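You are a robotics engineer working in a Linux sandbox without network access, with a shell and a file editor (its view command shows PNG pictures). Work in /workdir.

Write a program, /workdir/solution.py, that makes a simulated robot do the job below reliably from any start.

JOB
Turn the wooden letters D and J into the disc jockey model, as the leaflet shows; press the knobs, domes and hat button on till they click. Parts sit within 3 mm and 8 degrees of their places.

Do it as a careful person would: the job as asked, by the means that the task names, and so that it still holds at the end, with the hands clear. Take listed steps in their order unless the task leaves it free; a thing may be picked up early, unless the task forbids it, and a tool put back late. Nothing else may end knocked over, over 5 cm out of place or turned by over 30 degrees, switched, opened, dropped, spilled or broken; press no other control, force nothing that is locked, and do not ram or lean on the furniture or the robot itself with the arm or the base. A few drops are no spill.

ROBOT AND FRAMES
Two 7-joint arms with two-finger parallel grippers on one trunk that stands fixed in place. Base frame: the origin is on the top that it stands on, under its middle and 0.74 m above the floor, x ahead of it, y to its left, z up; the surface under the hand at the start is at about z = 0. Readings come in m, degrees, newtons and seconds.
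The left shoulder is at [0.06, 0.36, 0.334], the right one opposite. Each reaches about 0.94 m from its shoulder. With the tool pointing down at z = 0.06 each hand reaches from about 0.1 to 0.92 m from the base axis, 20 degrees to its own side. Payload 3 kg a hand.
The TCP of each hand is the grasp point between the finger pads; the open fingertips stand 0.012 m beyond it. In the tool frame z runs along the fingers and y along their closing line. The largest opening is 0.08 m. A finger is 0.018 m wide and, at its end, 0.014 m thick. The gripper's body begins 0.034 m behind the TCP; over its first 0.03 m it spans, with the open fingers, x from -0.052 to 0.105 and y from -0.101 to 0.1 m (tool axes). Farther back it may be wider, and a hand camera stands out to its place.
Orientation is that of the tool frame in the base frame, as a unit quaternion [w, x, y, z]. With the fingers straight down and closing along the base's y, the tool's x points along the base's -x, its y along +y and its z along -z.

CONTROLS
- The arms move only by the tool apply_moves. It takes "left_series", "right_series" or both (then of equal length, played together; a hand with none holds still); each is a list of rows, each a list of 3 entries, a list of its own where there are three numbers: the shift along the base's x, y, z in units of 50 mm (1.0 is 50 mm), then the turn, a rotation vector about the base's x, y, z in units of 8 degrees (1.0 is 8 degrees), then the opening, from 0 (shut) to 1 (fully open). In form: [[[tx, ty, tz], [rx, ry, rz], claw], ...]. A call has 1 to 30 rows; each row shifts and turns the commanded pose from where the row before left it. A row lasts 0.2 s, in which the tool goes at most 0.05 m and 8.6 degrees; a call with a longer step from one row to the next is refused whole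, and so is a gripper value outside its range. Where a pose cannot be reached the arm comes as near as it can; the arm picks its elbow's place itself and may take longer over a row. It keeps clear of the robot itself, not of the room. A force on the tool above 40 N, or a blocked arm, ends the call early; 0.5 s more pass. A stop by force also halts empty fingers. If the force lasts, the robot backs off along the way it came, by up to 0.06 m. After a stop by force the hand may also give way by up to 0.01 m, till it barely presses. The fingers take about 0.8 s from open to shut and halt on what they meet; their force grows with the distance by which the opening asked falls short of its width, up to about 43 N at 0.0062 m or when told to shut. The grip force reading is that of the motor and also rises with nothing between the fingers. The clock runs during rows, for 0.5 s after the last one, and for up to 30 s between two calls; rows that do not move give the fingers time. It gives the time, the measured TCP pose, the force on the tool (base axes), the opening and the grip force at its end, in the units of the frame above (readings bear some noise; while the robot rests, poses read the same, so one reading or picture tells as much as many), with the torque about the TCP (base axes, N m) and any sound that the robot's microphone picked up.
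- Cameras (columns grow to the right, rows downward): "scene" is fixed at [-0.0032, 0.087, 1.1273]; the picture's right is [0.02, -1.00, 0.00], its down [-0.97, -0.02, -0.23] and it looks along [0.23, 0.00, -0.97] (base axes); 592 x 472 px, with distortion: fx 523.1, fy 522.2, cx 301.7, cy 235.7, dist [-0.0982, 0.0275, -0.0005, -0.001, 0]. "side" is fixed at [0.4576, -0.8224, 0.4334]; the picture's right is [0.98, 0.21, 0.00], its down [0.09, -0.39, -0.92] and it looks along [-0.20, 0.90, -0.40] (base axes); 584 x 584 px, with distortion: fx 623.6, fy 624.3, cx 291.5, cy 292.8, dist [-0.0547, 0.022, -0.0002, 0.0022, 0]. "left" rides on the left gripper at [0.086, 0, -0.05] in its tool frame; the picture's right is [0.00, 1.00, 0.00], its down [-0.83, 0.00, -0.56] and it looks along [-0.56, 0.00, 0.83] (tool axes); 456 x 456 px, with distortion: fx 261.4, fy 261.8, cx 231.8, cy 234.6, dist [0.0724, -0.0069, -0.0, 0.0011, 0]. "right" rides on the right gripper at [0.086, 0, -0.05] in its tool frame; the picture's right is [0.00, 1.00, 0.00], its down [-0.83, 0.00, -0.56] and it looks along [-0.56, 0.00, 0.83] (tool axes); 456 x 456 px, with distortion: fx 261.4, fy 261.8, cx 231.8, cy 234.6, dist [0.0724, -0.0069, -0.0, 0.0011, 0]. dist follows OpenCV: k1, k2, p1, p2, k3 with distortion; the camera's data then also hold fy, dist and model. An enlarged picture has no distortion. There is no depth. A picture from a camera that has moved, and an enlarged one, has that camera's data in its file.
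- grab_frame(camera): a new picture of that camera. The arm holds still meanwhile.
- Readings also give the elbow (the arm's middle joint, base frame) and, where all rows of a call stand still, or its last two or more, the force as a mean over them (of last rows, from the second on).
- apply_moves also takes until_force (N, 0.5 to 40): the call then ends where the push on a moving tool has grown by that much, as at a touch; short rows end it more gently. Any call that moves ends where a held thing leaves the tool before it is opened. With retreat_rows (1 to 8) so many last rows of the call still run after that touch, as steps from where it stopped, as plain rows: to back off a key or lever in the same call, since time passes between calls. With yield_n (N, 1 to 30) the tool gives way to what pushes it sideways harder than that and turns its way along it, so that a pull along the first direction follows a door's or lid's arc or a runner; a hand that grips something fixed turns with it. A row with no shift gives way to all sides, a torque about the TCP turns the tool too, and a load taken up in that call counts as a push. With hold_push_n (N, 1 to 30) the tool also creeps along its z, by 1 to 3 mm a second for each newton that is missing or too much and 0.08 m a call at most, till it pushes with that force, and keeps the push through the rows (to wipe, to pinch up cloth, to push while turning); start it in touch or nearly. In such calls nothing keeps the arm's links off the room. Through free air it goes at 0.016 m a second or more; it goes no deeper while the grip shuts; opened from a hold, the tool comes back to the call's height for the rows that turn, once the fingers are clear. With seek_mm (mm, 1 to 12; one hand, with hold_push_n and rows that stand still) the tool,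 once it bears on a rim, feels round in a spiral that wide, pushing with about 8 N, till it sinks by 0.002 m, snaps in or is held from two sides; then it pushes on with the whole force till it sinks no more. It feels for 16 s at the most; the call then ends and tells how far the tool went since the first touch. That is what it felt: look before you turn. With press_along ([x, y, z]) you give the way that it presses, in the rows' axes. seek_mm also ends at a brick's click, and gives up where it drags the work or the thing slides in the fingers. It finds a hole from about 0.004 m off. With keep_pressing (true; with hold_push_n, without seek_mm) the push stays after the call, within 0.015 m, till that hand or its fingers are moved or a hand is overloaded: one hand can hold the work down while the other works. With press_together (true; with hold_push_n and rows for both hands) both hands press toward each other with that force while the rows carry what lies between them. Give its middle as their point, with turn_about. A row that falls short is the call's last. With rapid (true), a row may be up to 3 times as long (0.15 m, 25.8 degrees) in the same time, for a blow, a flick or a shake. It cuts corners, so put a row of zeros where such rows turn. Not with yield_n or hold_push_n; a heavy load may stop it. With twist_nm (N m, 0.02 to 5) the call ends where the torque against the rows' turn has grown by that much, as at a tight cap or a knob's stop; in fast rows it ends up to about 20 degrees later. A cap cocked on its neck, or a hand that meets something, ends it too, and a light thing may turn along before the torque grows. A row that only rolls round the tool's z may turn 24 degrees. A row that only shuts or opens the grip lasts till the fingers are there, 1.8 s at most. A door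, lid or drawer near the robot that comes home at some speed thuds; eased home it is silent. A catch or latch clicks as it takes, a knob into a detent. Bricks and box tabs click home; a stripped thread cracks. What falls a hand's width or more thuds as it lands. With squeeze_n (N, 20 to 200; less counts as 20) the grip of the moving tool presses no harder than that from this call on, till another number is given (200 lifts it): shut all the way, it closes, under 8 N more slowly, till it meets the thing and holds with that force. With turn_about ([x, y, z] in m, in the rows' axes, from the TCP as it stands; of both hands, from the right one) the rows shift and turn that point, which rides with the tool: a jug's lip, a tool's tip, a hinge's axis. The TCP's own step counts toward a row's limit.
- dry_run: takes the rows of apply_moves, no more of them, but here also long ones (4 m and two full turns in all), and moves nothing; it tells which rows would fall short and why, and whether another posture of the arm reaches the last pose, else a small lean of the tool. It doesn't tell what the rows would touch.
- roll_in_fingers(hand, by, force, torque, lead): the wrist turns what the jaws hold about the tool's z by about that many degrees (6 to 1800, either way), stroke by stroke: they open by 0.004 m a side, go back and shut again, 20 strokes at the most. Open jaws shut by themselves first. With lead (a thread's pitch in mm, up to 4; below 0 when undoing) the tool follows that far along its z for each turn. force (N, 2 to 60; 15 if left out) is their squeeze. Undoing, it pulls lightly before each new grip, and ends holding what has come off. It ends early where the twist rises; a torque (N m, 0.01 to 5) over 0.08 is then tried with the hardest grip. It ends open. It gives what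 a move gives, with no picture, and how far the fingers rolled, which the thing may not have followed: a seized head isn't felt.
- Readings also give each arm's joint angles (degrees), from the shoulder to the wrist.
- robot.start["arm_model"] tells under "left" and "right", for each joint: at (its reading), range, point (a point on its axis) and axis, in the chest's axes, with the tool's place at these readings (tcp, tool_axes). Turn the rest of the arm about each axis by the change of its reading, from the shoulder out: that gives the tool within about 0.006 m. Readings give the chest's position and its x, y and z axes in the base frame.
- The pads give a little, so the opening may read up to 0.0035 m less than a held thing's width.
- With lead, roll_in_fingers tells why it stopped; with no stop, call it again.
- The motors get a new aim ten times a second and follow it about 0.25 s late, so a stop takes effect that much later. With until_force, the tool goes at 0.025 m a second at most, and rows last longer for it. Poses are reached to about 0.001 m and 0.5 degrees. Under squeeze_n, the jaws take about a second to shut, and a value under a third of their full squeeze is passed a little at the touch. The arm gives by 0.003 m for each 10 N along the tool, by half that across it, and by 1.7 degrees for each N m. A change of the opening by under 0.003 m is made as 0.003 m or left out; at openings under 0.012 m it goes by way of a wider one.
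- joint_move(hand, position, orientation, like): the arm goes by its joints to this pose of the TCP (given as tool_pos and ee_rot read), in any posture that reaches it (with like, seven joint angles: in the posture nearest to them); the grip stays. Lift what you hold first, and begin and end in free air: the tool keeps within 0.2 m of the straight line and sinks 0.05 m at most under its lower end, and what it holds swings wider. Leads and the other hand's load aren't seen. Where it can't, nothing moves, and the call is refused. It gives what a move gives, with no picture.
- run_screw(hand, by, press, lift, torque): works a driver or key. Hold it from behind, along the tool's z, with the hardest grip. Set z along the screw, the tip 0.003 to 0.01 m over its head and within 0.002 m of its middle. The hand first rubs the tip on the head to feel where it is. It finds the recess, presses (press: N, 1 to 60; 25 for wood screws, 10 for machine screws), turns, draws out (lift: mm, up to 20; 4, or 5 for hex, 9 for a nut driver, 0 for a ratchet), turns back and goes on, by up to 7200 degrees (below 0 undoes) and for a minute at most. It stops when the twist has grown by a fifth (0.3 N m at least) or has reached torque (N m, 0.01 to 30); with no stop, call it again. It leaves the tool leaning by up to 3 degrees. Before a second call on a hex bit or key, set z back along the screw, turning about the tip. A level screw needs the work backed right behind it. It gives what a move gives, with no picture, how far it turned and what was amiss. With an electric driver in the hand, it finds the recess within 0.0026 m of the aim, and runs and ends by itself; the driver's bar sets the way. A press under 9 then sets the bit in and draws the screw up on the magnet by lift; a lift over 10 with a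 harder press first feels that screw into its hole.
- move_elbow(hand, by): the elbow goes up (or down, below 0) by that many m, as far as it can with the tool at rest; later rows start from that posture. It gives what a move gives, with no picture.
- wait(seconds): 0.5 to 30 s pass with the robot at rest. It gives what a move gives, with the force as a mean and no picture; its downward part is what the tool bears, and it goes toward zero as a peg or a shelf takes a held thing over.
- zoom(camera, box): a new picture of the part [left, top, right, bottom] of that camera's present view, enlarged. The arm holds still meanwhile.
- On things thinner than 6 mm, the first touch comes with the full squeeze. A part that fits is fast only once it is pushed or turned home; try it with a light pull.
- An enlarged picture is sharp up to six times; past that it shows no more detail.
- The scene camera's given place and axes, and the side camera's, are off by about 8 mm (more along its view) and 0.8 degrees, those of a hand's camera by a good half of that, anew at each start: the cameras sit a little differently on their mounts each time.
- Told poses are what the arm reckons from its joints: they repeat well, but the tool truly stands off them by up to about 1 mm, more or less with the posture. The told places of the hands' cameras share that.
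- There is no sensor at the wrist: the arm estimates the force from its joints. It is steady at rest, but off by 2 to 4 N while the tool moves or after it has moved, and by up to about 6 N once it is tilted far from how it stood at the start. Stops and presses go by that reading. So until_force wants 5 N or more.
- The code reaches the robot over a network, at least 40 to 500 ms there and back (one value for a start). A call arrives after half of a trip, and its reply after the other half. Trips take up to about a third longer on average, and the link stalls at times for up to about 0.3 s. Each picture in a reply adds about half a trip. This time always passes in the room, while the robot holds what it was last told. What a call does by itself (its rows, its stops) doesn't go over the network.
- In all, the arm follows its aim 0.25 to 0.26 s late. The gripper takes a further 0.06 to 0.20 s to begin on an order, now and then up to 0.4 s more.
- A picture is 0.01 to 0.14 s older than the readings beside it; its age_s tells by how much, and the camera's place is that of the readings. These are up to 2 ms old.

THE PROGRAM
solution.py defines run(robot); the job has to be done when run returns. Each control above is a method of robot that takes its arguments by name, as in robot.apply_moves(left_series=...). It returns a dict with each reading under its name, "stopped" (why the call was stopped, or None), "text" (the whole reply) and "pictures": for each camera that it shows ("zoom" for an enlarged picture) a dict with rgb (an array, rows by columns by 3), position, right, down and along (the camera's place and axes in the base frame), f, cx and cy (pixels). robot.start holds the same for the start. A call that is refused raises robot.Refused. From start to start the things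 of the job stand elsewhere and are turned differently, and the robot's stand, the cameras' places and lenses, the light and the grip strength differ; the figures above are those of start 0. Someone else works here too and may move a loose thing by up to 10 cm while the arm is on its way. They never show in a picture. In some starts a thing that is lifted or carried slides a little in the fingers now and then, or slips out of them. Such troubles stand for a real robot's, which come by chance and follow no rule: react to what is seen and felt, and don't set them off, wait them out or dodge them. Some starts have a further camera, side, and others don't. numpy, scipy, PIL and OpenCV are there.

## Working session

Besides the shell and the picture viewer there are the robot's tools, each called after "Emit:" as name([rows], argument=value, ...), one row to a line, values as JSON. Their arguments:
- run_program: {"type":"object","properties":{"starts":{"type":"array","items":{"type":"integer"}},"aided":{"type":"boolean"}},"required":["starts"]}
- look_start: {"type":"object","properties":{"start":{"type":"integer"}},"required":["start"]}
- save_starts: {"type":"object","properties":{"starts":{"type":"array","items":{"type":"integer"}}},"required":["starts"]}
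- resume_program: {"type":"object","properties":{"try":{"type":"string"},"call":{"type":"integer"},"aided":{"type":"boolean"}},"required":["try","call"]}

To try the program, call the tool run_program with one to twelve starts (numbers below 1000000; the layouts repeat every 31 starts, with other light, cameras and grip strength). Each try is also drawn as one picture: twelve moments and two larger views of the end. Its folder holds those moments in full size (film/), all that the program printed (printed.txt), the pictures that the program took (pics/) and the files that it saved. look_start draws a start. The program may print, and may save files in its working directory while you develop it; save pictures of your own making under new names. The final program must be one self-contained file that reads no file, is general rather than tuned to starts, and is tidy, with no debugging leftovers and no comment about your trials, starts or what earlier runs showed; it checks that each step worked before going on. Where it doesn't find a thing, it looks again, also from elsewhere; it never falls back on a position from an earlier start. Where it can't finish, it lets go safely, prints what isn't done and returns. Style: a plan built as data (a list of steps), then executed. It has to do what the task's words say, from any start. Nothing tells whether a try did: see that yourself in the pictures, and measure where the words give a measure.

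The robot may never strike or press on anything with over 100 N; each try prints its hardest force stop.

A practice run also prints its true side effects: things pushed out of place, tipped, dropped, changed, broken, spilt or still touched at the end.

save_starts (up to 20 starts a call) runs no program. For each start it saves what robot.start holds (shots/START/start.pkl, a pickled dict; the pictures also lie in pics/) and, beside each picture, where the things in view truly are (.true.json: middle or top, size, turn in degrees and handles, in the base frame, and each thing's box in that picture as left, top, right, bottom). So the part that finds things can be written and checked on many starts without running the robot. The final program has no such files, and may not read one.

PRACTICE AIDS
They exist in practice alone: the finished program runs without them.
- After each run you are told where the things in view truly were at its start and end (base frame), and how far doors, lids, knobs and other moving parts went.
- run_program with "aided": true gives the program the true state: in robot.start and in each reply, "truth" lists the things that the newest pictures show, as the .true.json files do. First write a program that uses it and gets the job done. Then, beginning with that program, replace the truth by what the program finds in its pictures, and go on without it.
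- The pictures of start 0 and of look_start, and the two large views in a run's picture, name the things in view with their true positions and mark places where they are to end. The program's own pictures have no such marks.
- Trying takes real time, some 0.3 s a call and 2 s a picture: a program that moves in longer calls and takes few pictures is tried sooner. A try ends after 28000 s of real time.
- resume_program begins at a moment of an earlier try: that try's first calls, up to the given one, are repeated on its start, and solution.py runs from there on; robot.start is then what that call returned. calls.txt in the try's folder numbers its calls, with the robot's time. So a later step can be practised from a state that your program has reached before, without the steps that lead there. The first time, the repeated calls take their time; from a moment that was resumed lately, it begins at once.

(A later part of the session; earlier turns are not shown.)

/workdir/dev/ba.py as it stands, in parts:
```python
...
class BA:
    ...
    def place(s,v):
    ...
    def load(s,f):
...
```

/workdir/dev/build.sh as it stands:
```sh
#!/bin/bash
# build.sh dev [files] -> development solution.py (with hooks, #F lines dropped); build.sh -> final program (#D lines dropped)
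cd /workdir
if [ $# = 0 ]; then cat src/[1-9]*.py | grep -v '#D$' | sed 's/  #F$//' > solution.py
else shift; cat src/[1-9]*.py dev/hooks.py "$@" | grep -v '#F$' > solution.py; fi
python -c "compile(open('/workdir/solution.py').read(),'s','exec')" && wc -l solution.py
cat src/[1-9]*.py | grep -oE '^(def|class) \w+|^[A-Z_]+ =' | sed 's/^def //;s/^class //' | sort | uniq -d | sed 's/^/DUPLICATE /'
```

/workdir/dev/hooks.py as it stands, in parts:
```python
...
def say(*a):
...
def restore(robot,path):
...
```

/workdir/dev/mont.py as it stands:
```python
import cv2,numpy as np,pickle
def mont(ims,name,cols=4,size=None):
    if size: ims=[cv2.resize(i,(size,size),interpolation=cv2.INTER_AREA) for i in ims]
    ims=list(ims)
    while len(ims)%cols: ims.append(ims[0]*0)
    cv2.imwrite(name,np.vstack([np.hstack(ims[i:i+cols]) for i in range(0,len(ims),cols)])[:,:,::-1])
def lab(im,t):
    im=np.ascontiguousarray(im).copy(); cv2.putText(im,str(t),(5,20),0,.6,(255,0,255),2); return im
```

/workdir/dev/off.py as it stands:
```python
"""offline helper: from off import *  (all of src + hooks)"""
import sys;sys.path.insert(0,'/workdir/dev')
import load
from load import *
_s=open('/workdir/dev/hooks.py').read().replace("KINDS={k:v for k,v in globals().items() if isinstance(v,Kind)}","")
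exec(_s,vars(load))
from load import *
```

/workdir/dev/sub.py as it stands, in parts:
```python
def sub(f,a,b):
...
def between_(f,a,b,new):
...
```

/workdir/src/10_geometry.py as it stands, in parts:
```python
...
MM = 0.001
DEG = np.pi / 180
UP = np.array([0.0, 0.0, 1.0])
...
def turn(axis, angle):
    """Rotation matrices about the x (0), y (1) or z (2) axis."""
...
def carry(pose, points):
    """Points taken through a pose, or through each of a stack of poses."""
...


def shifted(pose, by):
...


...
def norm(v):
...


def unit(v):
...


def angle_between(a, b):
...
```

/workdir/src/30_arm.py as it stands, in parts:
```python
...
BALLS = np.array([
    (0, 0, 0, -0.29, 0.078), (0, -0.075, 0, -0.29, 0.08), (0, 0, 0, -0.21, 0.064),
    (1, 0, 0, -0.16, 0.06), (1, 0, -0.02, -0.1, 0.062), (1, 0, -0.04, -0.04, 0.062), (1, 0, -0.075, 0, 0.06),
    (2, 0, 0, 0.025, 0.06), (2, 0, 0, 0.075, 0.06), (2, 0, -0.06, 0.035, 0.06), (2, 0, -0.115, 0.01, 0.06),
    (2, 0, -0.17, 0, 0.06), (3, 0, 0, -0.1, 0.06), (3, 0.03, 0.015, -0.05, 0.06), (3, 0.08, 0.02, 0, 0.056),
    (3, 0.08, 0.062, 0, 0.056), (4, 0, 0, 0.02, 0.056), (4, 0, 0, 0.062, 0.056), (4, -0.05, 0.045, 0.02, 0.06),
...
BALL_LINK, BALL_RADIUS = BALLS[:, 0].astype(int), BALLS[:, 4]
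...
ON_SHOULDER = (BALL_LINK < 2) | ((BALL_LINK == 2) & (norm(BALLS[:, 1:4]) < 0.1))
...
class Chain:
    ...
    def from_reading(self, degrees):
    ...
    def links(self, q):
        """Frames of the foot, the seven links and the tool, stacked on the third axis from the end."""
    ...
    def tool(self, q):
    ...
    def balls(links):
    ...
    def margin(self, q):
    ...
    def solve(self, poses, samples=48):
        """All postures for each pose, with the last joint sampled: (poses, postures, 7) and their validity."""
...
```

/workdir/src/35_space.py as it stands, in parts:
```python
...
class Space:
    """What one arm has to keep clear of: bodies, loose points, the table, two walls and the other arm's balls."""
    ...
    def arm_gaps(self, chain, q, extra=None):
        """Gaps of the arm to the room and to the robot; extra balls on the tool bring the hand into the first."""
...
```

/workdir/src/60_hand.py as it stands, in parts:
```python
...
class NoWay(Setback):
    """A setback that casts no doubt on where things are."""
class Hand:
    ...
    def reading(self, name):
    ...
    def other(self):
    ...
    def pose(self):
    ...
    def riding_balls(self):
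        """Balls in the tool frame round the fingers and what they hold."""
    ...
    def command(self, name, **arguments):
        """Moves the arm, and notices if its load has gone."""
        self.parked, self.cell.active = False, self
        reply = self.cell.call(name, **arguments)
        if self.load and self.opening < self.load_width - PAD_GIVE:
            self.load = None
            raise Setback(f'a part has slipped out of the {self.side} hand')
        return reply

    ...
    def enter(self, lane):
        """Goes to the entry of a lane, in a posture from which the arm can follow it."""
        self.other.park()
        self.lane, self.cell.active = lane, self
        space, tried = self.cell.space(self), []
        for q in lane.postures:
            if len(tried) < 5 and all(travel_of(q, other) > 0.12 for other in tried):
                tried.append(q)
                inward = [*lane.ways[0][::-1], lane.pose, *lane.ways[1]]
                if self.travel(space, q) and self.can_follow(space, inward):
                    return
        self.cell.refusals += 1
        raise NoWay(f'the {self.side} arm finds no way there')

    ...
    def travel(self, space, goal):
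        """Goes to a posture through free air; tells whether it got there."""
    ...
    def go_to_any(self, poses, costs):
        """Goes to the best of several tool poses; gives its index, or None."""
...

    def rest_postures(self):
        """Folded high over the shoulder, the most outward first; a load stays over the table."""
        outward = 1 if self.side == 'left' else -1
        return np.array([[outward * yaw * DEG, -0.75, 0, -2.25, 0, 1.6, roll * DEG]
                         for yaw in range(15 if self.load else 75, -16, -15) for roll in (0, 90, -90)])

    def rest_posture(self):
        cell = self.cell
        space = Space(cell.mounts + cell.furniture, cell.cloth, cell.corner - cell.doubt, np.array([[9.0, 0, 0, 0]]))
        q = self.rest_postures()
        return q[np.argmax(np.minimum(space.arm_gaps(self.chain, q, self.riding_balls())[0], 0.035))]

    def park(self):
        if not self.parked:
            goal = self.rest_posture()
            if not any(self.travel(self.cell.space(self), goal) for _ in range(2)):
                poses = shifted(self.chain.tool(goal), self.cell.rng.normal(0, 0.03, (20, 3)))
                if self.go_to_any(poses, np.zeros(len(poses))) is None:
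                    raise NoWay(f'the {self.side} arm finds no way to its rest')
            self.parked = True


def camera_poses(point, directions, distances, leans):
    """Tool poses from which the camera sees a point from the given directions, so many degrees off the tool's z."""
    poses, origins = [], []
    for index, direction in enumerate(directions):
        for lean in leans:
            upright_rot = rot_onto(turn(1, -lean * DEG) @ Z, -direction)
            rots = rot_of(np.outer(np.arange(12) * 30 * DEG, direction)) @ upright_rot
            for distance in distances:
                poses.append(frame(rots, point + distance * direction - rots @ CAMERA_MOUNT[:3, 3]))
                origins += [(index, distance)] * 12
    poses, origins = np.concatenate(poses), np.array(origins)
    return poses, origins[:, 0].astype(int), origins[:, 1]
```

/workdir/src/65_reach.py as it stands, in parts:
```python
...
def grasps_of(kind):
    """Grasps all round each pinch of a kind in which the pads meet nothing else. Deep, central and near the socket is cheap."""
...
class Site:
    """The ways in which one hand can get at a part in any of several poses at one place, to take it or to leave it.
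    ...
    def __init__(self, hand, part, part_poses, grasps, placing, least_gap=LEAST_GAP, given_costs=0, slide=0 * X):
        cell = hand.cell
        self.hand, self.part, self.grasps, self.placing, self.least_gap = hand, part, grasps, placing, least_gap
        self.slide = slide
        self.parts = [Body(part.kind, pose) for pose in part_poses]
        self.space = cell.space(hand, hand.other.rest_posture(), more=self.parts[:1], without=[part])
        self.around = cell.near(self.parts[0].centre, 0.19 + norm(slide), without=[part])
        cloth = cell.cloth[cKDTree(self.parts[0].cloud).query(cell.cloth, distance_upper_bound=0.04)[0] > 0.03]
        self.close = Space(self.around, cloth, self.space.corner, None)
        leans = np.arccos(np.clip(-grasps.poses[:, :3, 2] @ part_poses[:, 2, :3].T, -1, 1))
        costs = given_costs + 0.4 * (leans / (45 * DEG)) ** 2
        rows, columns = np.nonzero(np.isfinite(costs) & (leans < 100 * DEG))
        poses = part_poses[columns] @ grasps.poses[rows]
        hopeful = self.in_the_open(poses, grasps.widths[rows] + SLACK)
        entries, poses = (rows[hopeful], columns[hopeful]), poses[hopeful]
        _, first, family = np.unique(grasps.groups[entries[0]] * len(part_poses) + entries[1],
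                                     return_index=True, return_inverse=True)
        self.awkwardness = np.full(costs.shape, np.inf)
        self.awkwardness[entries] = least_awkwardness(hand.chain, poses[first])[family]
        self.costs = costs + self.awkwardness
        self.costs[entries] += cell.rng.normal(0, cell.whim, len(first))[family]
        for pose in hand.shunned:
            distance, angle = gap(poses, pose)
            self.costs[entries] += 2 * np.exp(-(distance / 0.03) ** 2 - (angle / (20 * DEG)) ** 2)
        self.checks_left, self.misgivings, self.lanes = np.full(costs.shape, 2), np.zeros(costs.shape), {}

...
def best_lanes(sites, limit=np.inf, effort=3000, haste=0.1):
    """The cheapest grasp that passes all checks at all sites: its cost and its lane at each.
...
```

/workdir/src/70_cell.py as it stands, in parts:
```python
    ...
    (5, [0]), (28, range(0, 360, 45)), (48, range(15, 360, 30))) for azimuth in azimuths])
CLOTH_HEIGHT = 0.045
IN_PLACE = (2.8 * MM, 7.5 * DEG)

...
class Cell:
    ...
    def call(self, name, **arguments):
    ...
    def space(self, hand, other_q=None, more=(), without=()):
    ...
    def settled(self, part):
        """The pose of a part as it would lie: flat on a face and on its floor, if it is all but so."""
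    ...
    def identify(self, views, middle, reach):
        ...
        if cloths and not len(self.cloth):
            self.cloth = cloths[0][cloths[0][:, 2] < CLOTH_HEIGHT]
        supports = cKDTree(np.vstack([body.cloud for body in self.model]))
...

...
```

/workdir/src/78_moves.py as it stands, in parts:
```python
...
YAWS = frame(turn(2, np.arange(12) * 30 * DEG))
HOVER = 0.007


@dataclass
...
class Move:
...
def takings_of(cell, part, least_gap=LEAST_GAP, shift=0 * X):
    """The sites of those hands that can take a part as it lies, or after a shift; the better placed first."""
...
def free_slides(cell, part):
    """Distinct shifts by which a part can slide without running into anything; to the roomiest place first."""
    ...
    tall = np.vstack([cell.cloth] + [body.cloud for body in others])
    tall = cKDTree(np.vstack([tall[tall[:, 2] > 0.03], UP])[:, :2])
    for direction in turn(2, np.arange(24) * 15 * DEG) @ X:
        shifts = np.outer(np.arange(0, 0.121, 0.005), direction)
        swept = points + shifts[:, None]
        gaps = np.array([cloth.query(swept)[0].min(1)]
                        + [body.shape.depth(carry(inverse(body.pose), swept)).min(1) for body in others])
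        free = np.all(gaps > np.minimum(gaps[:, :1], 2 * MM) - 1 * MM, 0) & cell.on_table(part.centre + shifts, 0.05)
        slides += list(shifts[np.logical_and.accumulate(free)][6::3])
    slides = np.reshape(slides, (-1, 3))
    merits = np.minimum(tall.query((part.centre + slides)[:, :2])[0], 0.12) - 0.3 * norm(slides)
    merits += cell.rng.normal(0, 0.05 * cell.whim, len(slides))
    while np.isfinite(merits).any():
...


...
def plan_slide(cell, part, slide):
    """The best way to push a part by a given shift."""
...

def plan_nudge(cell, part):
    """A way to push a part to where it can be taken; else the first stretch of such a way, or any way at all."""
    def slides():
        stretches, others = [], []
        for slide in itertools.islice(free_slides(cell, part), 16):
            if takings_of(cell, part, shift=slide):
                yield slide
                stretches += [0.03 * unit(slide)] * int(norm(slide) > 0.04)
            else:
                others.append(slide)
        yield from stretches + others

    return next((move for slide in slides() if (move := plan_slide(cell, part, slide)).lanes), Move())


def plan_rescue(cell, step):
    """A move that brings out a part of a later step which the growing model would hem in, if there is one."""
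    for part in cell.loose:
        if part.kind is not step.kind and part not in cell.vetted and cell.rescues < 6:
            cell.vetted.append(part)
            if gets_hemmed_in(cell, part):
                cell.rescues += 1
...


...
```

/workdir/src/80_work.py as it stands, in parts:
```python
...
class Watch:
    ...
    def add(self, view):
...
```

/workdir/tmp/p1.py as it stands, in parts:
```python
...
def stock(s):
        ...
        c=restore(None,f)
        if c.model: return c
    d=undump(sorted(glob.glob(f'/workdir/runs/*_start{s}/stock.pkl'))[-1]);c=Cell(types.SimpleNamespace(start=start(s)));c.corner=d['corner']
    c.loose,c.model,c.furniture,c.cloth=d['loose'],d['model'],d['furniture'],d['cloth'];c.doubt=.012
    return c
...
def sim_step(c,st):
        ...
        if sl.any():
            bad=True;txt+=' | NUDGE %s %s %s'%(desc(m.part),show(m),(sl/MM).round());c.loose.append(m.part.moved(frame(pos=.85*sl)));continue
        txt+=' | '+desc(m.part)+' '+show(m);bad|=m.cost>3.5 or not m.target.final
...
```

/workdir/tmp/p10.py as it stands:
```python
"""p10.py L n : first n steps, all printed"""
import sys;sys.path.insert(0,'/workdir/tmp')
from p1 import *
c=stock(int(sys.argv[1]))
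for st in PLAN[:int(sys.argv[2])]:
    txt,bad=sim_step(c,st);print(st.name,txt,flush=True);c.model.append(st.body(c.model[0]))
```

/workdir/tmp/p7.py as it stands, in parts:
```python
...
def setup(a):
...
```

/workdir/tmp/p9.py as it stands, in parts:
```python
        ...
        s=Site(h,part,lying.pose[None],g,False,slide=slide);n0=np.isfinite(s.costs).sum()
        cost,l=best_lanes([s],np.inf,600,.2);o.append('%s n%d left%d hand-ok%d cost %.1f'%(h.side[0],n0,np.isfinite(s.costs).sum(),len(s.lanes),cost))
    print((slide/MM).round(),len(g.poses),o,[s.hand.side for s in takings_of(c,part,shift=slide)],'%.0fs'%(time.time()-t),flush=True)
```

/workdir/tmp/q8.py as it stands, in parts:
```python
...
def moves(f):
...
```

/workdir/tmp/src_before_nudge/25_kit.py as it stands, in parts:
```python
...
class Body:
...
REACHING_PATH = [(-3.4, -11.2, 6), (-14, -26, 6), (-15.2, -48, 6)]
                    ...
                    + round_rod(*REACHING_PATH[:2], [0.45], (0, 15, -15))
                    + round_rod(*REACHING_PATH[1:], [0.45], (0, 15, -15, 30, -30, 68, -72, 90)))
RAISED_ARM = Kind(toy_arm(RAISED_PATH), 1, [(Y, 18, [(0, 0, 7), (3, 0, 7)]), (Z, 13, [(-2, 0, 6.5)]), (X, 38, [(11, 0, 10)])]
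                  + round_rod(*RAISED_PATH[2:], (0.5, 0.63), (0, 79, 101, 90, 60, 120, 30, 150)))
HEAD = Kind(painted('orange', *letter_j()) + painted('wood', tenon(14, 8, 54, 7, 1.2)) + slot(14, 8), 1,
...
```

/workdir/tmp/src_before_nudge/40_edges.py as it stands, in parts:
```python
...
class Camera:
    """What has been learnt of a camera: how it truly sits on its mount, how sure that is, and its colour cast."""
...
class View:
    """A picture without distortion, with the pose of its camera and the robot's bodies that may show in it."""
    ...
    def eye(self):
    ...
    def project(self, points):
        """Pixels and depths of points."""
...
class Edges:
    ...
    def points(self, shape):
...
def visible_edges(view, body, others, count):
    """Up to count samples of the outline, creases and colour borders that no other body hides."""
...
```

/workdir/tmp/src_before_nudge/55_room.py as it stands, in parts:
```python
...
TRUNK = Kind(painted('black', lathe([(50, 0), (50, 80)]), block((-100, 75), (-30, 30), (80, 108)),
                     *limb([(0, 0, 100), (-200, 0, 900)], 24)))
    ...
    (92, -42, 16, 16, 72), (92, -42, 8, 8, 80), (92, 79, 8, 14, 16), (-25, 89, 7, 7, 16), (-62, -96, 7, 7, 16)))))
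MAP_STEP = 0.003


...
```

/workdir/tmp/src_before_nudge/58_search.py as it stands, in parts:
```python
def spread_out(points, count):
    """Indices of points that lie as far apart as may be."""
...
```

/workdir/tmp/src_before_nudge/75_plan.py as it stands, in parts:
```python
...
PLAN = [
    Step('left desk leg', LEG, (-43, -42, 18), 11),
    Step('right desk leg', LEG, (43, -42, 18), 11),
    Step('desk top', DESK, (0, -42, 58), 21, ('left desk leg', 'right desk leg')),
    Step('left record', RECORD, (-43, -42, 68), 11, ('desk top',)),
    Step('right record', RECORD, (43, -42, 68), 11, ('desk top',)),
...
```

View /workdir/tmp/a.png

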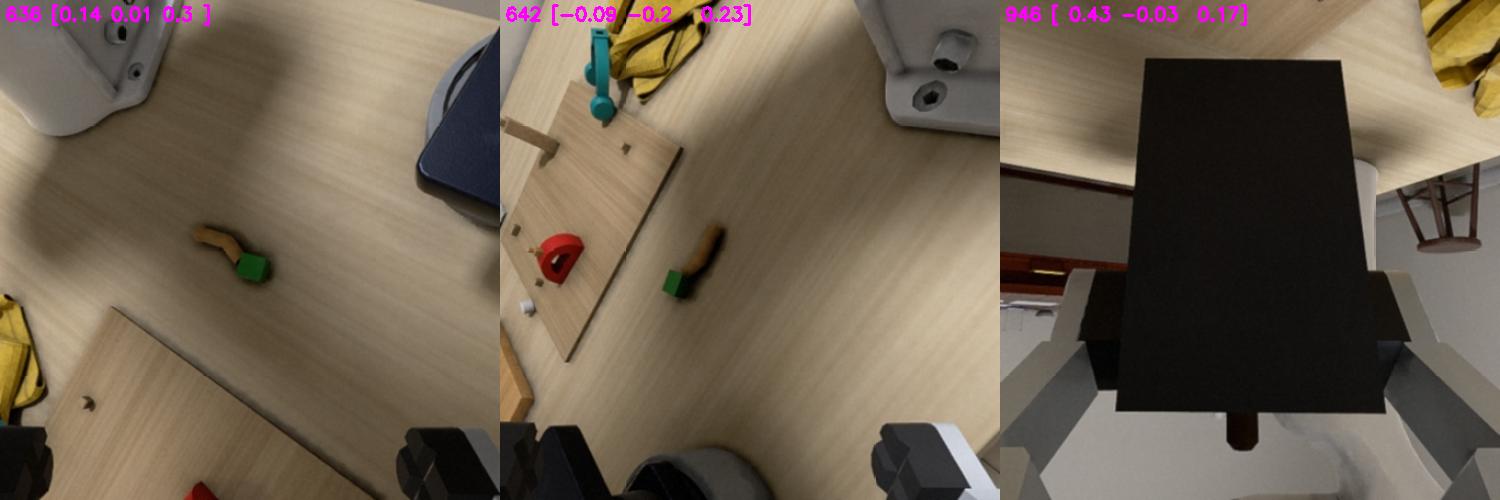

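```bash
cd /workdir; cat > tmp/v2.py <<'E'
import sys;sys.path.insert(0,'tmp')
from p1 import *
from mont import *
import json
ims=[];C=[]
for run in sys.argv[1:]:
  for f in sorted(glob.glob(f'runs/{run}/pics/*_zoom.json')):
    d=json.load(open(f));e=np.array(d['position']);p=np.array([.05,0,.08])
    a=angle_between(np.array(d['along']),p-e);half=np.arctan(d['cx']/d['f'])
    if a<half*.8 and norm(p-e)<.55: C.append((f,d,e))
print(len(C));P=np.array([unit(e-p) for f,d,e in C])
for i in spread_out(P,8):
    f,d,e=C[i];d['rgb']=cv2.imread(f[:-4]+'png')[...,::-1];v=View(d,Camera());im=np.uint8(255*(d['rgb']/255)**.6).copy();b=Body(TRUNK,np.eye(4))
    for q in v.project(carry(b.pose,visible_edges(v,b,[],1500).points(b.shape)))[0]: cv2.circle(im,tuple(np.round(q).astype(int)),1,(255,0,0),-1)
    ims.append(lab(cv2.resize(im,(450,450),interpolation=cv2.INTER_AREA),str(e.round(2))))
mont(ims,'tmp/a.png',4)
E
python tmp/v2.py 033_start70 033_start51 033_start43
```

```text
41
```

View /workdir/tmp/a.png

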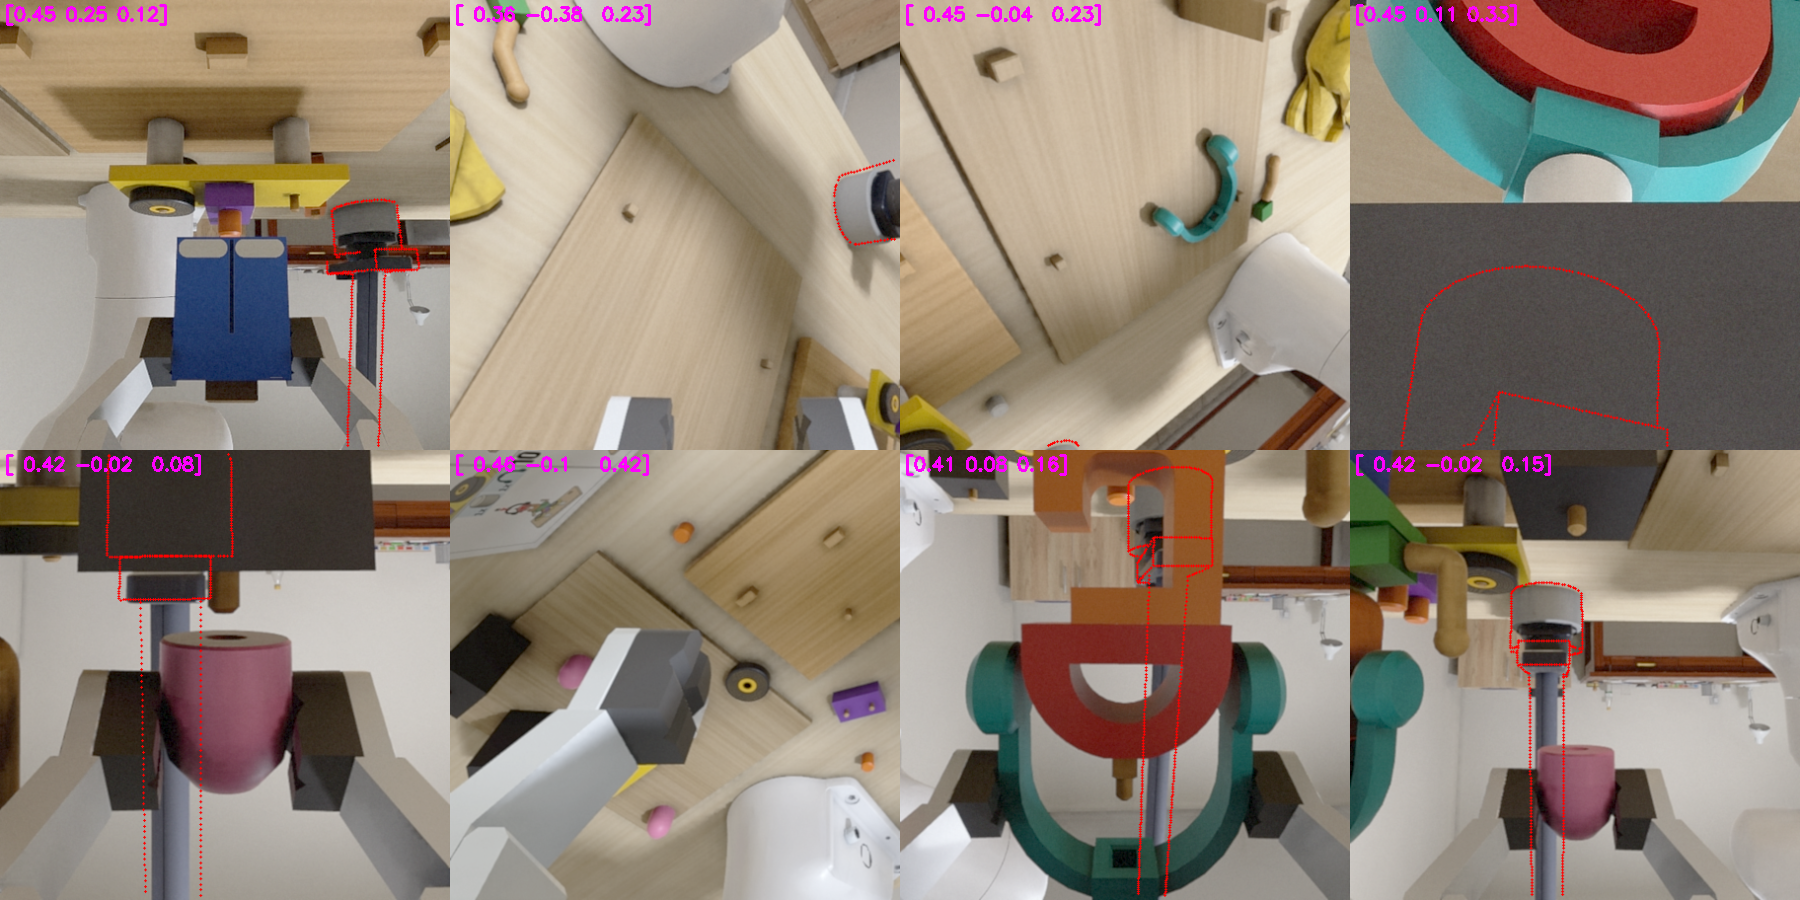

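```bash
cd /workdir; cat > /tmp/ed.py <<'E'
from sub import *
sub('src/70_cell.py',"CLOTH_HEIGHT = 0.045\n","")
sub('src/70_cell.py',"self.cloth = cloths[0][cloths[0][:, 2] < CLOTH_HEIGHT]","self.cloth = heaped(cloths[0])")
sub('src/55_room.py',"MAP_STEP = 0.003\n","""CLOTH_PEAK, CLOTH_SLOPES = np.array([0.025, -0.02, 0.068]), np.array([0.45, 0.25, 0])
MAP_STEP = 0.003


def heaped(points):
    \"\"\"Of the points that look like the cloth from above, those that lie under the slopes of its heap.\"\"\"
    return points[points[:, 2] < CLOTH_PEAK[2] - norm((points - points.mean(0) - CLOTH_PEAK) * CLOTH_SLOPES)]
""")
sub('src/60_hand.py',"""        reply = self.cell.call(name, **arguments)
        if self.load and""","""        reply = self.cell.call(name, **arguments)
        if reply['stopped'] and arguments.get('until_force') not in (5, 9, 18, 31): say('   stopped', self.side, reply['stopped'], self.pose[:3, 3].round(3), self.reading('contact_force'), self.q.round(2))  #D
        if self.load and""")
sub('tmp/p1.py',"        if c.model: return c\n","        if c.model:\n            c.cloth=heaped(c.cloth) if c.cloth[:,2].max()<.046 else c.cloth;return c\n")
sub('tmp/p1.py',"d['furniture'],d['cloth']","d['furniture'],heaped(d['cloth'])")
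E
PYTHONPATH=dev python /tmp/ed.py; (timeout 550 python tmp/p7.py '43:reaching arm:215,-330' > tmp/o1.txt 2>&1 &) ; timeout 550 python tmp/p7.py '44:shirt:177,-280' '51:hat button:258,-336' '70:headphones:381,-214' '43:headphones:391,-279' > tmp/o2.txt 2>&1; cat tmp/o1.txt tmp/o2.txt
```

```text
43:reaching arm:215,-330  | NUDGE (215,-329,10.7)y71^14 l 3.3 w72 15 [ -0. -30.   0.] | NUDGE (215,-355,10.7)y71^14 l 4.0 w72 15 [26. 15.  0.] | HEAD(289,-286,35.8)y168 l 4.3 w20 0/0 | (237,-342,10.7)y71^14 l 3.6 w10 6/15 68s
44:shirt:177,-280  | (177,-280,11.8)y-94^90 l 9.0 w48 45/45 | (264,343,18.0)y-60^90 l 1.8 w72 45/45 60s
51:hat button:258,-336  | (258,-336,7.6)y171^89 l 9.4 w15 45/45 | (320,-180,13.5)y-90^90 l 3.1 w15 0/90 25s
70:headphones:381,-214  | (381,-214,28.4)y-23^56 r 2.1 w68 12/45 3s
43:headphones:391,-279  | (391,-279,36.9)y-38^38 l 2.1 w16 38/0 3s
```

```bash
cd /workdir; cat > tmp/p11.py <<'E'
"""p11.py 'L:step:x,y' [alone]: why no grasp"""
import sys;sys.path.insert(0,'/workdir/tmp')
from p7 import *
c,st,part=setup(sys.argv[1])
if len(sys.argv)>2: c.loose=[part]
g=grasps_of(part.kind)
def rep(tag):
  for h in c.hands:
    s=Site(h,part,c.settled(part)@part.kind.symmetries,g,False);n0=np.isfinite(s.costs).sum()
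    cost,l=best_lanes([s],np.inf,3000,.3)
    print(tag,h.side,'sieve',n0,'hand-ok',len(s.lanes),'cost %.1f'%cost,l and (l[0].width,l[0].pose[:3].round(2).tolist()),flush=True)
rep('all');cl=c.cloth;c.cloth=cl[:0];rep('nocloth');c.cloth=cl
for h in c.hands: h.chain.keep_out=h.chain.keep_out*[1,1,1,.1]
rep('nokeepout')
E
timeout 500 python tmp/p11.py '43:reaching arm:215,-330' alone
```

```text
all left sieve 27 hand-ok 13 cost inf None
all right sieve 22 hand-ok 9 cost inf None
nocloth left sieve 28 hand-ok 20 cost inf None
nocloth right sieve 26 hand-ok 20 cost inf None
nokeepout left sieve 27 hand-ok 13 cost inf None
nokeepout right sieve 22 hand-ok 9 cost inf None
```

```bash
cd /workdir; cat > tmp/p12.py <<'E'
"""p12.py 'L:step:x,y': limiting pairs"""
import sys;sys.path.insert(0,'/workdir/tmp')
from p7 import *
c,st,part=setup(sys.argv[1]);c.loose=[part]
g=grasps_of(part.kind)
for h in c.hands:
    s=Site(h,part,c.settled(part)@part.kind.symmetries,g,False);best_lanes([s],np.inf,3000,.3);seen=set()
    for e,l in s.lanes.items():
        if g.groups[e[0]] in seen: continue
        seen.add(g.groups[e[0]]);q,v=h.chain.solve(l.pose[None],24);q=q[v]
        room,own=s.space.arm_gaps(h.chain,q);i=np.minimum(room,own).argmax();B=h.balls(q[i]);O=s.space.other_balls
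        D=norm(B[:,None,:3]-O[:,:3])-B[:,3:]-O[:,3];D[ON_SHOULDER]=9;a,b=np.unravel_index(D.argmin(),D.shape)
        print(h.side,'w%.0f'%(l.width/MM),l.pose[:3,3].round(3),'z',l.pose[:3,2].round(2),'x',l.pose[:3,0].round(2),'room %.0f own %.0f'%(room[i]/MM,own[i]/MM),BALLS[a],'vs',b,O[b].round(3),'%.0f'%(D.min()/MM),q[i].round(1))
E
timeout 500 python tmp/p12.py '43:reaching arm:215,-330'
```

```text
left w16 [ 0.194 -0.318  0.019] z [-0.01  0.23 -0.97] x [ 0.95 -0.3  -0.08] room 28 own -6 [ 8.    -0.038  0.    -0.063  0.027] vs 57 [ 0.065 -0.355  0.075  0.08 ] -6 [-1.4  1.  -0.  -1.3  0.1  2.1  2. ]
left w16 [ 0.195 -0.318  0.022] z [-0.48  0.35 -0.8 ] x [-0.82  0.15  0.56] room 52 own -12 [ 8.     0.093  0.    -0.06   0.022] vs 58 [ 0.065 -0.355  0.12   0.077] -12 [-1.   1.5 -0.9 -0.6  0.5  1.4 -1.2]
right w16 [ 0.194 -0.318  0.019] z [-0.01  0.23 -0.97] x [ 0.95 -0.3  -0.08] room 28 own -6 [ 8.    -0.038  0.    -0.063  0.027] vs 57 [ 0.065 -0.355  0.075  0.08 ] -6 [-0.5  0.3  0.6 -3.   2.6  3.   0.9]
```

```bash
cd /workdir; cat > tmp/p13.py <<'E'
import sys;sys.path.insert(0,'/workdir/tmp')
from p1 import *
c=restore(None,f'runs/{sys.argv[1]}/cp_{sys.argv[2]}.pkl');c.cloth=heaped(c.cloth) if c.cloth[:,2].max()<.046 else c.cloth
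st=next(s for s in PLAN if s.name==sys.argv[3]);c.rescues=9;c.setbacks=0
print(sim_step(c,st)[0])
E
timeout 500 python tmp/p13.py 033_start43 s11 'reaching arm' & timeout 500 python tmp/p9.py '43:reaching arm:215,-330'; wait
```

```text
[ -0. -30.   0.] 3326 ['l n556 left261 hand-ok46 cost 3.3', 'r n501 left0 hand-ok74 cost inf'] [] 8s
[ -0. -45.   0.] 4254 ['l n776 left222 hand-ok46 cost inf', 'r n667 left111 hand-ok44 cost inf'] [] 4s
[ 15. -26.   0.] 3808 ['l n650 left536 hand-ok25 cost 2.6', 'r n551 left42 hand-ok91 cost inf'] [] 4s
[-15. -26.   0.] 3786 ['l n582 left59 hand-ok76 cost inf', 'r n472 left0 hand-ok73 cost inf'] [] 7s
[-16. -58.   0.] 4826 ['l n827 left255 hand-ok28 cost inf', 'r n660 left88 hand-ok28 cost inf'] [] 4s
[-26. -15.   0.] 3978 ['l n609 left74 hand-ok65 cost inf', 'r n498 left0 hand-ok75 cost inf'] [] 8s
[-30.   0.   0.] 2486 ['l n425 left22 hand-ok71 cost 4.4', 'r n384 left0 hand-ok67 cost inf'] [] 8s
[-23. -87.   0.] 4990 ['l n859 left282 hand-ok23 cost inf', 'r n691 left114 hand-ok23 cost inf'] [] 3s
[29. -8.  0.] 3802 ['l n409 left0 hand-ok55 cost inf', 'r n335 left0 hand-ok45 cost inf'] ['right'] 4s
[-32. -32.   0.] 4930 ['l n808 left244 hand-ok36 cost inf', 'r n655 left93 hand-ok38 cost inf'] [] 5s
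[ 43. -12.   0.] 4354 ['l n476 left0 hand-ok44 cost inf', 'r n401 left0 hand-ok34 cost inf'] ['right'] 4s
[-45.   0.   0.] 3710 ['l n649 left84 hand-ok35 cost inf', 'r n579 left25 hand-ok46 cost inf'] [] 6s
[60.  0.  0.] 4660 ['l n664 left83 hand-ok19 cost inf', 'r n607 left23 hand-ok16 cost inf'] [] 2s
[ -60. -104.    0.] 5040 ['l n828 left232 hand-ok4 cost inf', 'r n662 left68 hand-ok6 cost inf'] [] 3s
 NONE (210,-342,6.7)y98 88s
[ 72. -19.   0.] 4622 ['l n527 left0 hand-ok16 cost inf', 'r n448 left0 hand-ok10 cost inf'] ['right', 'left'] 2s
[120.   0.   0.] 5006 ['l n728 left128 hand-ok0 cost inf', 'r n667 left67 hand-ok0 cost inf'] [] 2s
```

```bash
cd /workdir; cat > /tmp/ed.py <<'E'
from sub import *
between_('src/60_hand.py',"    def rest_postures(self):","def camera_poses(",'''    def rest_postures(self):
        """Folded high over the shoulder, the most outward first, then with the upper arm twisted; a load stays over the table."""
        outward = 1 if self.side == 'left' else -1
        return np.array([(outward * (heading - twist), lean, outward * twist, bend, 0, 92, roll)
                         for twist, lean, bend in ((0, -43, -129), (40, -25, -112), (75, -20, -105))
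                         for heading in range(15 if self.load else 75, -16, -15) for roll in (0, 90, -90)]) * DEG

    def headroom(self, q, work):
        """How far, as far as it matters, a posture keeps from the air over a place where the other hand works."""
        column = np.r_[work[:2], 0] + np.outer((0.25, 0.32, 0.39), UP)
        gaps = norm(self.chain.balls(self.chain.links(q))[..., None, :] - column) - BALL_RADIUS[:, None]
        return np.minimum(gaps.min((-1, -2)), 0.12)

    def rest_posture(self, work):
        cell = self.cell
        space = Space(cell.mounts + cell.furniture, cell.cloth, cell.corner - cell.doubt, np.array([[9.0, 0, 0, 0]]))
        q = self.rest_postures()
        room = np.minimum(space.arm_gaps(self.chain, q, self.riding_balls())[0], 0.035)
        return q[np.argmax(5 * room + self.headroom(q, work) - 0.003 * np.abs(q[:, 2]))]

    def park(self, work=X):
        """Takes the arm out of the way of the other, which is to work at a place."""
        goal = self.rest_posture(work)
        if not self.parked or self.headroom(self.q, work) < self.headroom(goal, work) - 0.02:
            if not any(self.travel(self.cell.space(self), goal) for _ in range(2)) and not self.parked:
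                poses = shifted(self.chain.tool(goal), self.cell.rng.normal(0, 0.03, (20, 3)))
                if self.go_to_any(poses, np.zeros(len(poses))) is None:
                    raise NoWay(f'the {self.side} arm finds no way to its rest')
            self.parked = True


''')
sub('src/60_hand.py',"""        self.other.park()
        self.lane, self.cell.active""","""        self.other.park(lane.part.centre)
        self.lane, self.cell.active""")
sub('src/65_reach.py',"hand.other.rest_posture(), more","hand.other.rest_posture(self.parts[0].centre), more")
sub('src/25_kit.py',"""(0, 15, -15, 30, -30, 68, -72, 90)))""","""(0, 15, -15, 30, -30, 68, -72, 90))
                    + [(turn(2, yaw * DEG) @ turn(1, roll * DEG) @ X, 12, REACHING_PATH[2:])
                       for yaw in (0, 25, -25) for roll in (0, 15, -15)])""")
sub('src/78_moves.py',"""    tall = cKDTree(np.vstack([tall[tall[:, 2] > 0.03], UP])[:, :2])
""","""    tall = cKDTree(np.vstack([tall[tall[:, 2] > 0.03], UP])[:, :2])

    def off_feet(shifts):
        return np.min([norm((part.centre + shifts - hand.chain.shoulder)[:, :2]) for hand in cell.hands], 0) - 0.15

""")
sub('src/78_moves.py',"""        slides += list(shifts[np.logical_and.accumulate(free)][6::3])
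""","""        free &= off_feet(shifts) > min(off_feet(shifts)[0], 0.06) - 2 * MM
        slides += list(shifts[np.logical_and.accumulate(free)][4::3])
""")
sub('src/78_moves.py',"""    merits = np.minimum(tall.query((part.centre + slides)[:, :2])[0], 0.12) - 0.3 * norm(slides)
""","""    merits = np.minimum(tall.query((part.centre + slides)[:, :2])[0], off_feet(slides)).clip(max=0.12) - 0.3 * norm(slides)
""")
between_('src/78_moves.py',"def plan_nudge(","def plan_rescue(",'''def plan_nudge(cell, part):
    """A push over the first stretch of a way to where a part can be taken; failing that, of any free way."""
    def slides():
        others = []
        for slide in itertools.islice(free_slides(cell, part), 24):
            if takings_of(cell, part, shift=slide):
                yield slide
            else:
                others.append(slide)
        yield from others

    tried = []
    for slide in slides():
        if all(angle_between(slide, other) > 5 * DEG for other in tried):
            tried.append(slide)
            if (move := plan_slide(cell, part, unit(slide) * min(norm(slide) + 3 * MM, LONGEST_PUSH))).lanes:
                return move
    return Move()


''')
sub('src/78_moves.py',"HOVER = 0.007\n","HOVER = 0.007\nLONGEST_PUSH = 0.038  # a part that is pushed further without a new look slips off the fingertip\n")
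E
PYTHONPATH=dev python /tmp/ed.py; sed -i 's/c.loose.append(m.part.moved(frame(pos=.85\*sl)))/c.loose.append(m.part.moved(frame(pos=sl-.003*unit(sl))))/' tmp/p1.py; (timeout 550 python tmp/p7.py '43:reaching arm:215,-330' '44:shirt:177,-280' '51:rear knob:76,233' > tmp/o1.txt 2>&1 &) ; timeout 550 python tmp/p10.py 70 1; sleep 100; cat tmp/o1.txt
```

```text
left desk leg  | RESCUE | NUDGE RECORD(196,340,5.0)y31^3 r 4.4 w72 21 [ -0. -38.   0.] | RESCUE | NUDGE RECORD(196,305,5.0)y31^3 r 2.6 w72 15 [ 10. -37.   0.] | RESCUE | RECORD(205,271,5.0)y31^3 r 5.5 w42 15/15 | (371,539,37.0)y176 l 1.3 w24 30/30 71s
43:reaching arm:215,-330  | HEAD(289,-286,35.8)y168 l 4.3 w20 0/0 | (215,-329,10.7)y71^14 l 4.4 w12 5/15 16s
44:shirt:177,-280  | (177,-280,11.8)y-94^90 l 7.7 w72 15/15 | (323,416,18.0)y-150^90 l 2.0 w72 30/60 61s
51:rear knob:76,233  | NUDGE (76,233,7.0)y121 r 3.9 w72 30 [ -0. -38.   0.] | (76,198,7.0)y121 r 1.4 w14 15/15 32s
```

```bash
cd /workdir; F='s/^\[ *\([0-9]*\)|[ 0-9]*|[ 0-9]*|/[\1|/'; sed -n '/== desk top 0/,/== left record 0/p' runs/033_start70/log.txt | grep -E "==|TROUBLE|take|refused|dry" | cut -c1-230 | sed "$F" | head -24; cat tmp/q10.py
```

```text
[386|205] == desk top 0
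[386|205] take DESK(305,551,14.4)y90 left cost 3.34 w 54 lean 15 15 
[409|218]    refused joint_move it found no way there; nothing moved
[409|218]    refused joint_move it found no way there; nothing moved
[409|218]    refused joint_move it found no way there; nothing moved
[409|218]    refused joint_move it found no way there; nothing moved
[409|218]    refused joint_move it found no way there; nothing moved
[409|218]    refused joint_move it found no way there; nothing moved
[409|218]    refused joint_move it found no way there; nothing moved
[409|218]    refused joint_move it found no way there; nothing moved
[409|218]    refused joint_move it found no way there; nothing moved
[409|218]    refused joint_move it found no way there; nothing moved
[409|218]    refused joint_move it found no way there; nothing moved
[409|218]    refused joint_move it found no way there; nothing moved
[419|219]    refused joint_move it found no way there; nothing moved
[419|219]    refused joint_move it found no way there; nothing moved
[419|219]    refused joint_move it found no way there; nothing moved
[419|219] TROUBLE desk top NoWay('the left arm finds no way there') 
[419|219] == desk top 1
[424|221]    refused joint_move it found no way there; nothing moved
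[424|221]    refused joint_move it found no way there; nothing moved
[424|221]    refused joint_move it found no way there; nothing moved
[424|221]    refused joint_move it found no way there; nothing moved
[424|221]    refused joint_move it found no way there; nothing moved
import sys;sys.path.insert(0,'/workdir/tmp')
from q8 import *
K=np.vstack([h.chain.keep_out for h in c.hands])
def ko(h,q,op):
    L=h.chain.links(q);F=finger_balls(op);B=np.concatenate([h.chain.balls(L),carry(L[:,8],F[:,:3])],1)[:,np.r_[BALL_LINK>2,[True]*4]];Rr=np.r_[BALL_RADIUS[BALL_LINK>2],F[:,3]]
    return (norm(B[:,:,None]-K[:,:3])-Rr[:,None]-K[:,3]).min()/MM
A=[];n=0
for f in sorted(sum((glob.glob(f'/workdir/runs/{a}*/moves.pkl') for a in sys.argv[1:]),[])):
    last=None
    for m in moves(f):
        h=c.hands[m['hand']=='right'];q=h.chain.from_reading(m['like']);q0=m['before'][h.side];oq=m['before'][h.other.side];op=m['opening'][h.side]
        path=np.linspace(q0,q,30);g=gaps(h,path,oq,op);row=[ko(h,q0[None],op),ko(h,q[None],op),ko(h,path,op),*g[1:5],h.chain.margin(q0)/DEG,h.chain.margin(q)/DEG,travel_of(q0,q)*100]
        if m['ok']: A.append(row)
        elif last is None or m['t']-last>6:
            print(f[14:25],'%4.0f'%m['t'],h.side[0],np.round(row).astype(int),(np.array(m['position'])/MM).round().astype(int),q0.round(1),q.round(1));last=m['t']
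        n+=1
print('ko0 ko1 kopath other0 other2 self0 self2 margin0 margin1 travel',n,len(A));print(np.percentile(A,[0,.5,1,3,10],axis=0).round())
```

```bash
cd /workdir; F='s/^\[ *\([0-9]*\)|[ 0-9]*|[ 0-9]*|/[\1|/'; sed -n '/== desk top 0/,/== left record 0/p' runs/033_start70/log.txt | grep -v refused| cut -c1-200 | sed "$F" | head -34; python - <<'E'
import sys;sys.path.insert(0,'/workdir/tmp')
from q8 import *
for m in moves('runs/033_start70/moves.pkl'):
    if 388<m['t']<470:
        h=c.hands[m['hand']=='right'];q=h.chain.from_reading(m['like']);q0=m['before'][h.side];oq=m['before'][h.other.side];op=m['opening'][h.side]
        if m['ok'] or np.random.rand()<.15: print('%.0f'%m['t'],m['ok'],h.side[0],q0.round(2),q.round(2),(np.array(m['position'])/MM).round(),np.round(gaps(h,q0[None],oq,op)).astype(int),'%.0f'%(h.chain.margin(q0)/DEG))
print(h.chain.low.round(2),h.chain.high.round(2))
E
cat tmp/q8.py | head -20
```

```text
[386|205] == desk top 0
[386|205] take DESK(305,551,14.4)y90 left cost 3.34 w 54 lean 15 15 
[395|209]    watch [0.44 0.22 0.61] mm [-0.1 -0.4 -0.1] deg share 0.81 last 0.81 of 467 sd [0.31 0.31 0.42]
[398|211]    watch [0.42 0.26 0.36] mm [-0.  -0.1  0. ] deg share 0.85 last 0.96 of 455 sd [0.22 0.22 0.27]
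[401|213]    watch [0.41 0.3  0.23] mm [ 0.1 -0.1  0. ] deg share 0.92 last 0.95 of 374 sd [0.18 0.18 0.2 ]
[403|214]    miss [-0.61 -0.08  0.09] mm [ 0.1 -0.   0.1] deg width 53.3 force 30 [-0.8 -0.8 -0.4]
[406|217]    load [-0.13  0.05  0.06] mm [-0.1 -0.1 -0.1] deg firm 0.96 slid 0.87 got 0.96 of 338
[419|219] TROUBLE desk top NoWay('the left arm finds no way there') 
[419|219] == desk top 1
[432|222] TROUBLE desk top NoWay('the left arm finds no way there') 
[432|222] == desk top 2
[444|230]    load [-1.33 -0.03  4.63] mm [0.2 1.5 0. ] deg firm 0.58 slid 0.95 got 0.95 of 356
[444|230]    watch [0.   0.33 0.14] mm [ 0. -0. -0.] deg share 0.87 last 0.87 of 239 sd [0.52 0.62 0.68]
[446|232]    load [-0.04 -0.05  0.01] mm [-0.  -0.1  0. ] deg firm 0.98 slid 0.91 got 0.98 of 357
[446|232]    watch [0.05 0.3  0.35] mm [ 0. -0. -0.] deg share 0.87 last 0.87 of 223 sd [0.4  0.47 0.53]
[448|234]    load [ 0.12 -0.06  0.02] mm [ 0.1 -0.1  0.1] deg firm 0.99 slid 0.91 got 0.99 of 357
[448|234]    watch [0.04 0.15 0.46] mm [0. 0. 0.] deg share 0.89 last 0.91 of 212 sd [0.33 0.37 0.4 ]
[452|236]    push 9 True [0.15 0.36 0.59] mm [-0.   0.  -0.2] deg [-0.9 -1.1 -0.2] []
[456|240]    verify desk top [ 0.4  -0.01  0.89] mm [ 0.6 -1.  -0.4] deg views 1 share 0.98 of 445 colour 0.97 rival 0.00
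[456|240] == left record 0
395 True l [-0.61 -0.2   0.04 -2.97 -0.23  2.56 -0.41] [ 1.14 -0.14 -0.43 -2.86 -0.44  2.5  -0.47] [305. 560. 120.] [176 444 378 127  71 145] 4
409 True l [ 1.11 -0.21 -0.42 -2.88 -0.47  2.45 -0.47] [ 0.83 -0.12 -0.52 -2.84  0.98  3.01  0.84] [445. 444. 147.] [190 608 391 129  84 322] 9
409 False l [ 0.85 -0.12 -0.54 -2.84  0.96  3.01  0.85] [ 0.69 -0.07 -0.58 -2.82  1.72  3.3   1.53] [406. 288. 139.] [219 623 385 129  89 302] 11
419 True l [ 0.85 -0.12 -0.54 -2.84  0.96  3.01  0.85] [ 1.42 -0.23 -1.47 -2.42 -1.06  3.41  0.99] [632. 450. 372.] [219 623 385 129  89 302] 11
419 False l [ 1.4  -0.25 -1.44 -2.43 -0.98  3.4   0.92] [ 1.32  0.38 -1.77 -2.74 -2.24  3.53  0.49] [348. 280. 133.] [454 569 306 141 141 254] 18
421 True l [ 1.4  -0.25 -1.44 -2.43 -0.98  3.4   0.92] [ 1.3  -0.45 -1.26 -2.39 -1.03  3.16  0.9 ] [632. 450. 422.] [454 569 306 141 141 254] 18
424 True l [ 1.3  -0.45 -1.25 -2.39 -1.01  3.16  0.88] [ 0.93 -0.24 -0.94 -2.6   0.7   3.36  1.52] [598. 278. 321.] [9101  512  256  156  145  203] 32
432 True l [ 0.94 -0.24 -0.95 -2.6   0.7   3.37  1.52] [ 1.39 -0.17 -1.92 -2.67 -0.98  3.67  0.58] [551. 257. 266.] [410 584 321 166 121 248] 20
436 True l [ 1.35 -0.18 -1.87 -2.68 -0.95  3.66  0.55] [ 1.02 -0.11 -1.36 -2.73  0.44  3.62  1.2 ] [524. 129. 266.] [204 526 294  70 110 188] 3
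444 True l [ 0.98 -0.1  -1.26 -2.73  0.76  3.61  1.33] [ 0.55 -0.02 -0.62 -2.8   2.42  3.57  2.14] [278. 239. 133.] [254 527 336 123 104 225] 6
463 True l [ 0.64  0.05 -0.71 -2.78  2.53  3.5   2.05] [ 0.68  0.06 -0.4  -2.79  1.19  3.31  1.12] [468. 353. 137.] [135 496 392  60  97 172] 12
466 True l [ 0.75  0.07 -0.47 -2.76  1.29  3.31  1.03] [ 0.71  0.07 -0.1  -2.79 -0.15  3.12  0.19] [403. 614. 120.] [242 629 432 158 100 289] 16
[-2.86 -1.73 -2.86 -3.04 -2.86  0.02 -2.08] [ 2.86  1.73  2.86 -0.1   2.86  3.72  3.65]
import sys;sys.path.insert(0,'/workdir/tmp')
from p1 import *
def moves(f):
    with open(f,'rb') as F:
        while True:
            try: yield pickle.load(F)
            except EOFError: return
c=Cell(types.SimpleNamespace(start=start(0)))
def gaps(h,q,oq,op):
    ch=h.chain;L=ch.links(q);F=finger_balls(op);B=np.concatenate([ch.balls(L),carry(L[:,8],F[:,:3])],1);Rr=np.r_[BALL_RADIUS,F[:,3]];link=np.r_[BALL_LINK,[8]*4]
    o=h.other.chain;OB=o.balls(o.links(oq));mv=link>=4
    col=min(((norm((B-s)[...,:2])-Rr)[:,mv]+9*(B[:,mv,2]-Rr[mv]>.334)).min() for s in (ch.shoulder,o.shoulder))
    G=norm(B[:,:,None]-OB[None,None])-Rr[:,None]-BALL_RADIUS;G=G[:,link>=2]
    S=norm(B[:,:len(BALLS),None]-B[:,None])-BALL_RADIUS[:,None]-Rr;S=np.where(np.c_[SELF_PAIRS,np.repeat(BALL_LINK[:,None]<=4,4,1)],S,9)
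    tr=TRUNK.shape.depth(B[:,mv].reshape(-1,3)).reshape(len(q),-1)-Rr[mv]
    return np.array([col,G[...,BALL_LINK<2].min(),G[...,BALL_LINK>=2].min(),S[:,BALL_LINK<2].min(),S[:,BALL_LINK>=2].min(),tr.min()])/MM
if __name__=='__main__':
  D=[]
  for f in sum((glob.glob(f'/workdir/runs/{a}*/moves.pkl') for a in sys.argv[1:]),[]):
    for m in moves(f):
```

```bash
cd /workdir
dev/build.sh dev; (for i in $(seq 1 240); do free -m | awk 'NR==2{print $3}'; sleep 30; done > tmp/mem.txt 2>&1 &) 
```

```text
3189 solution.py
```

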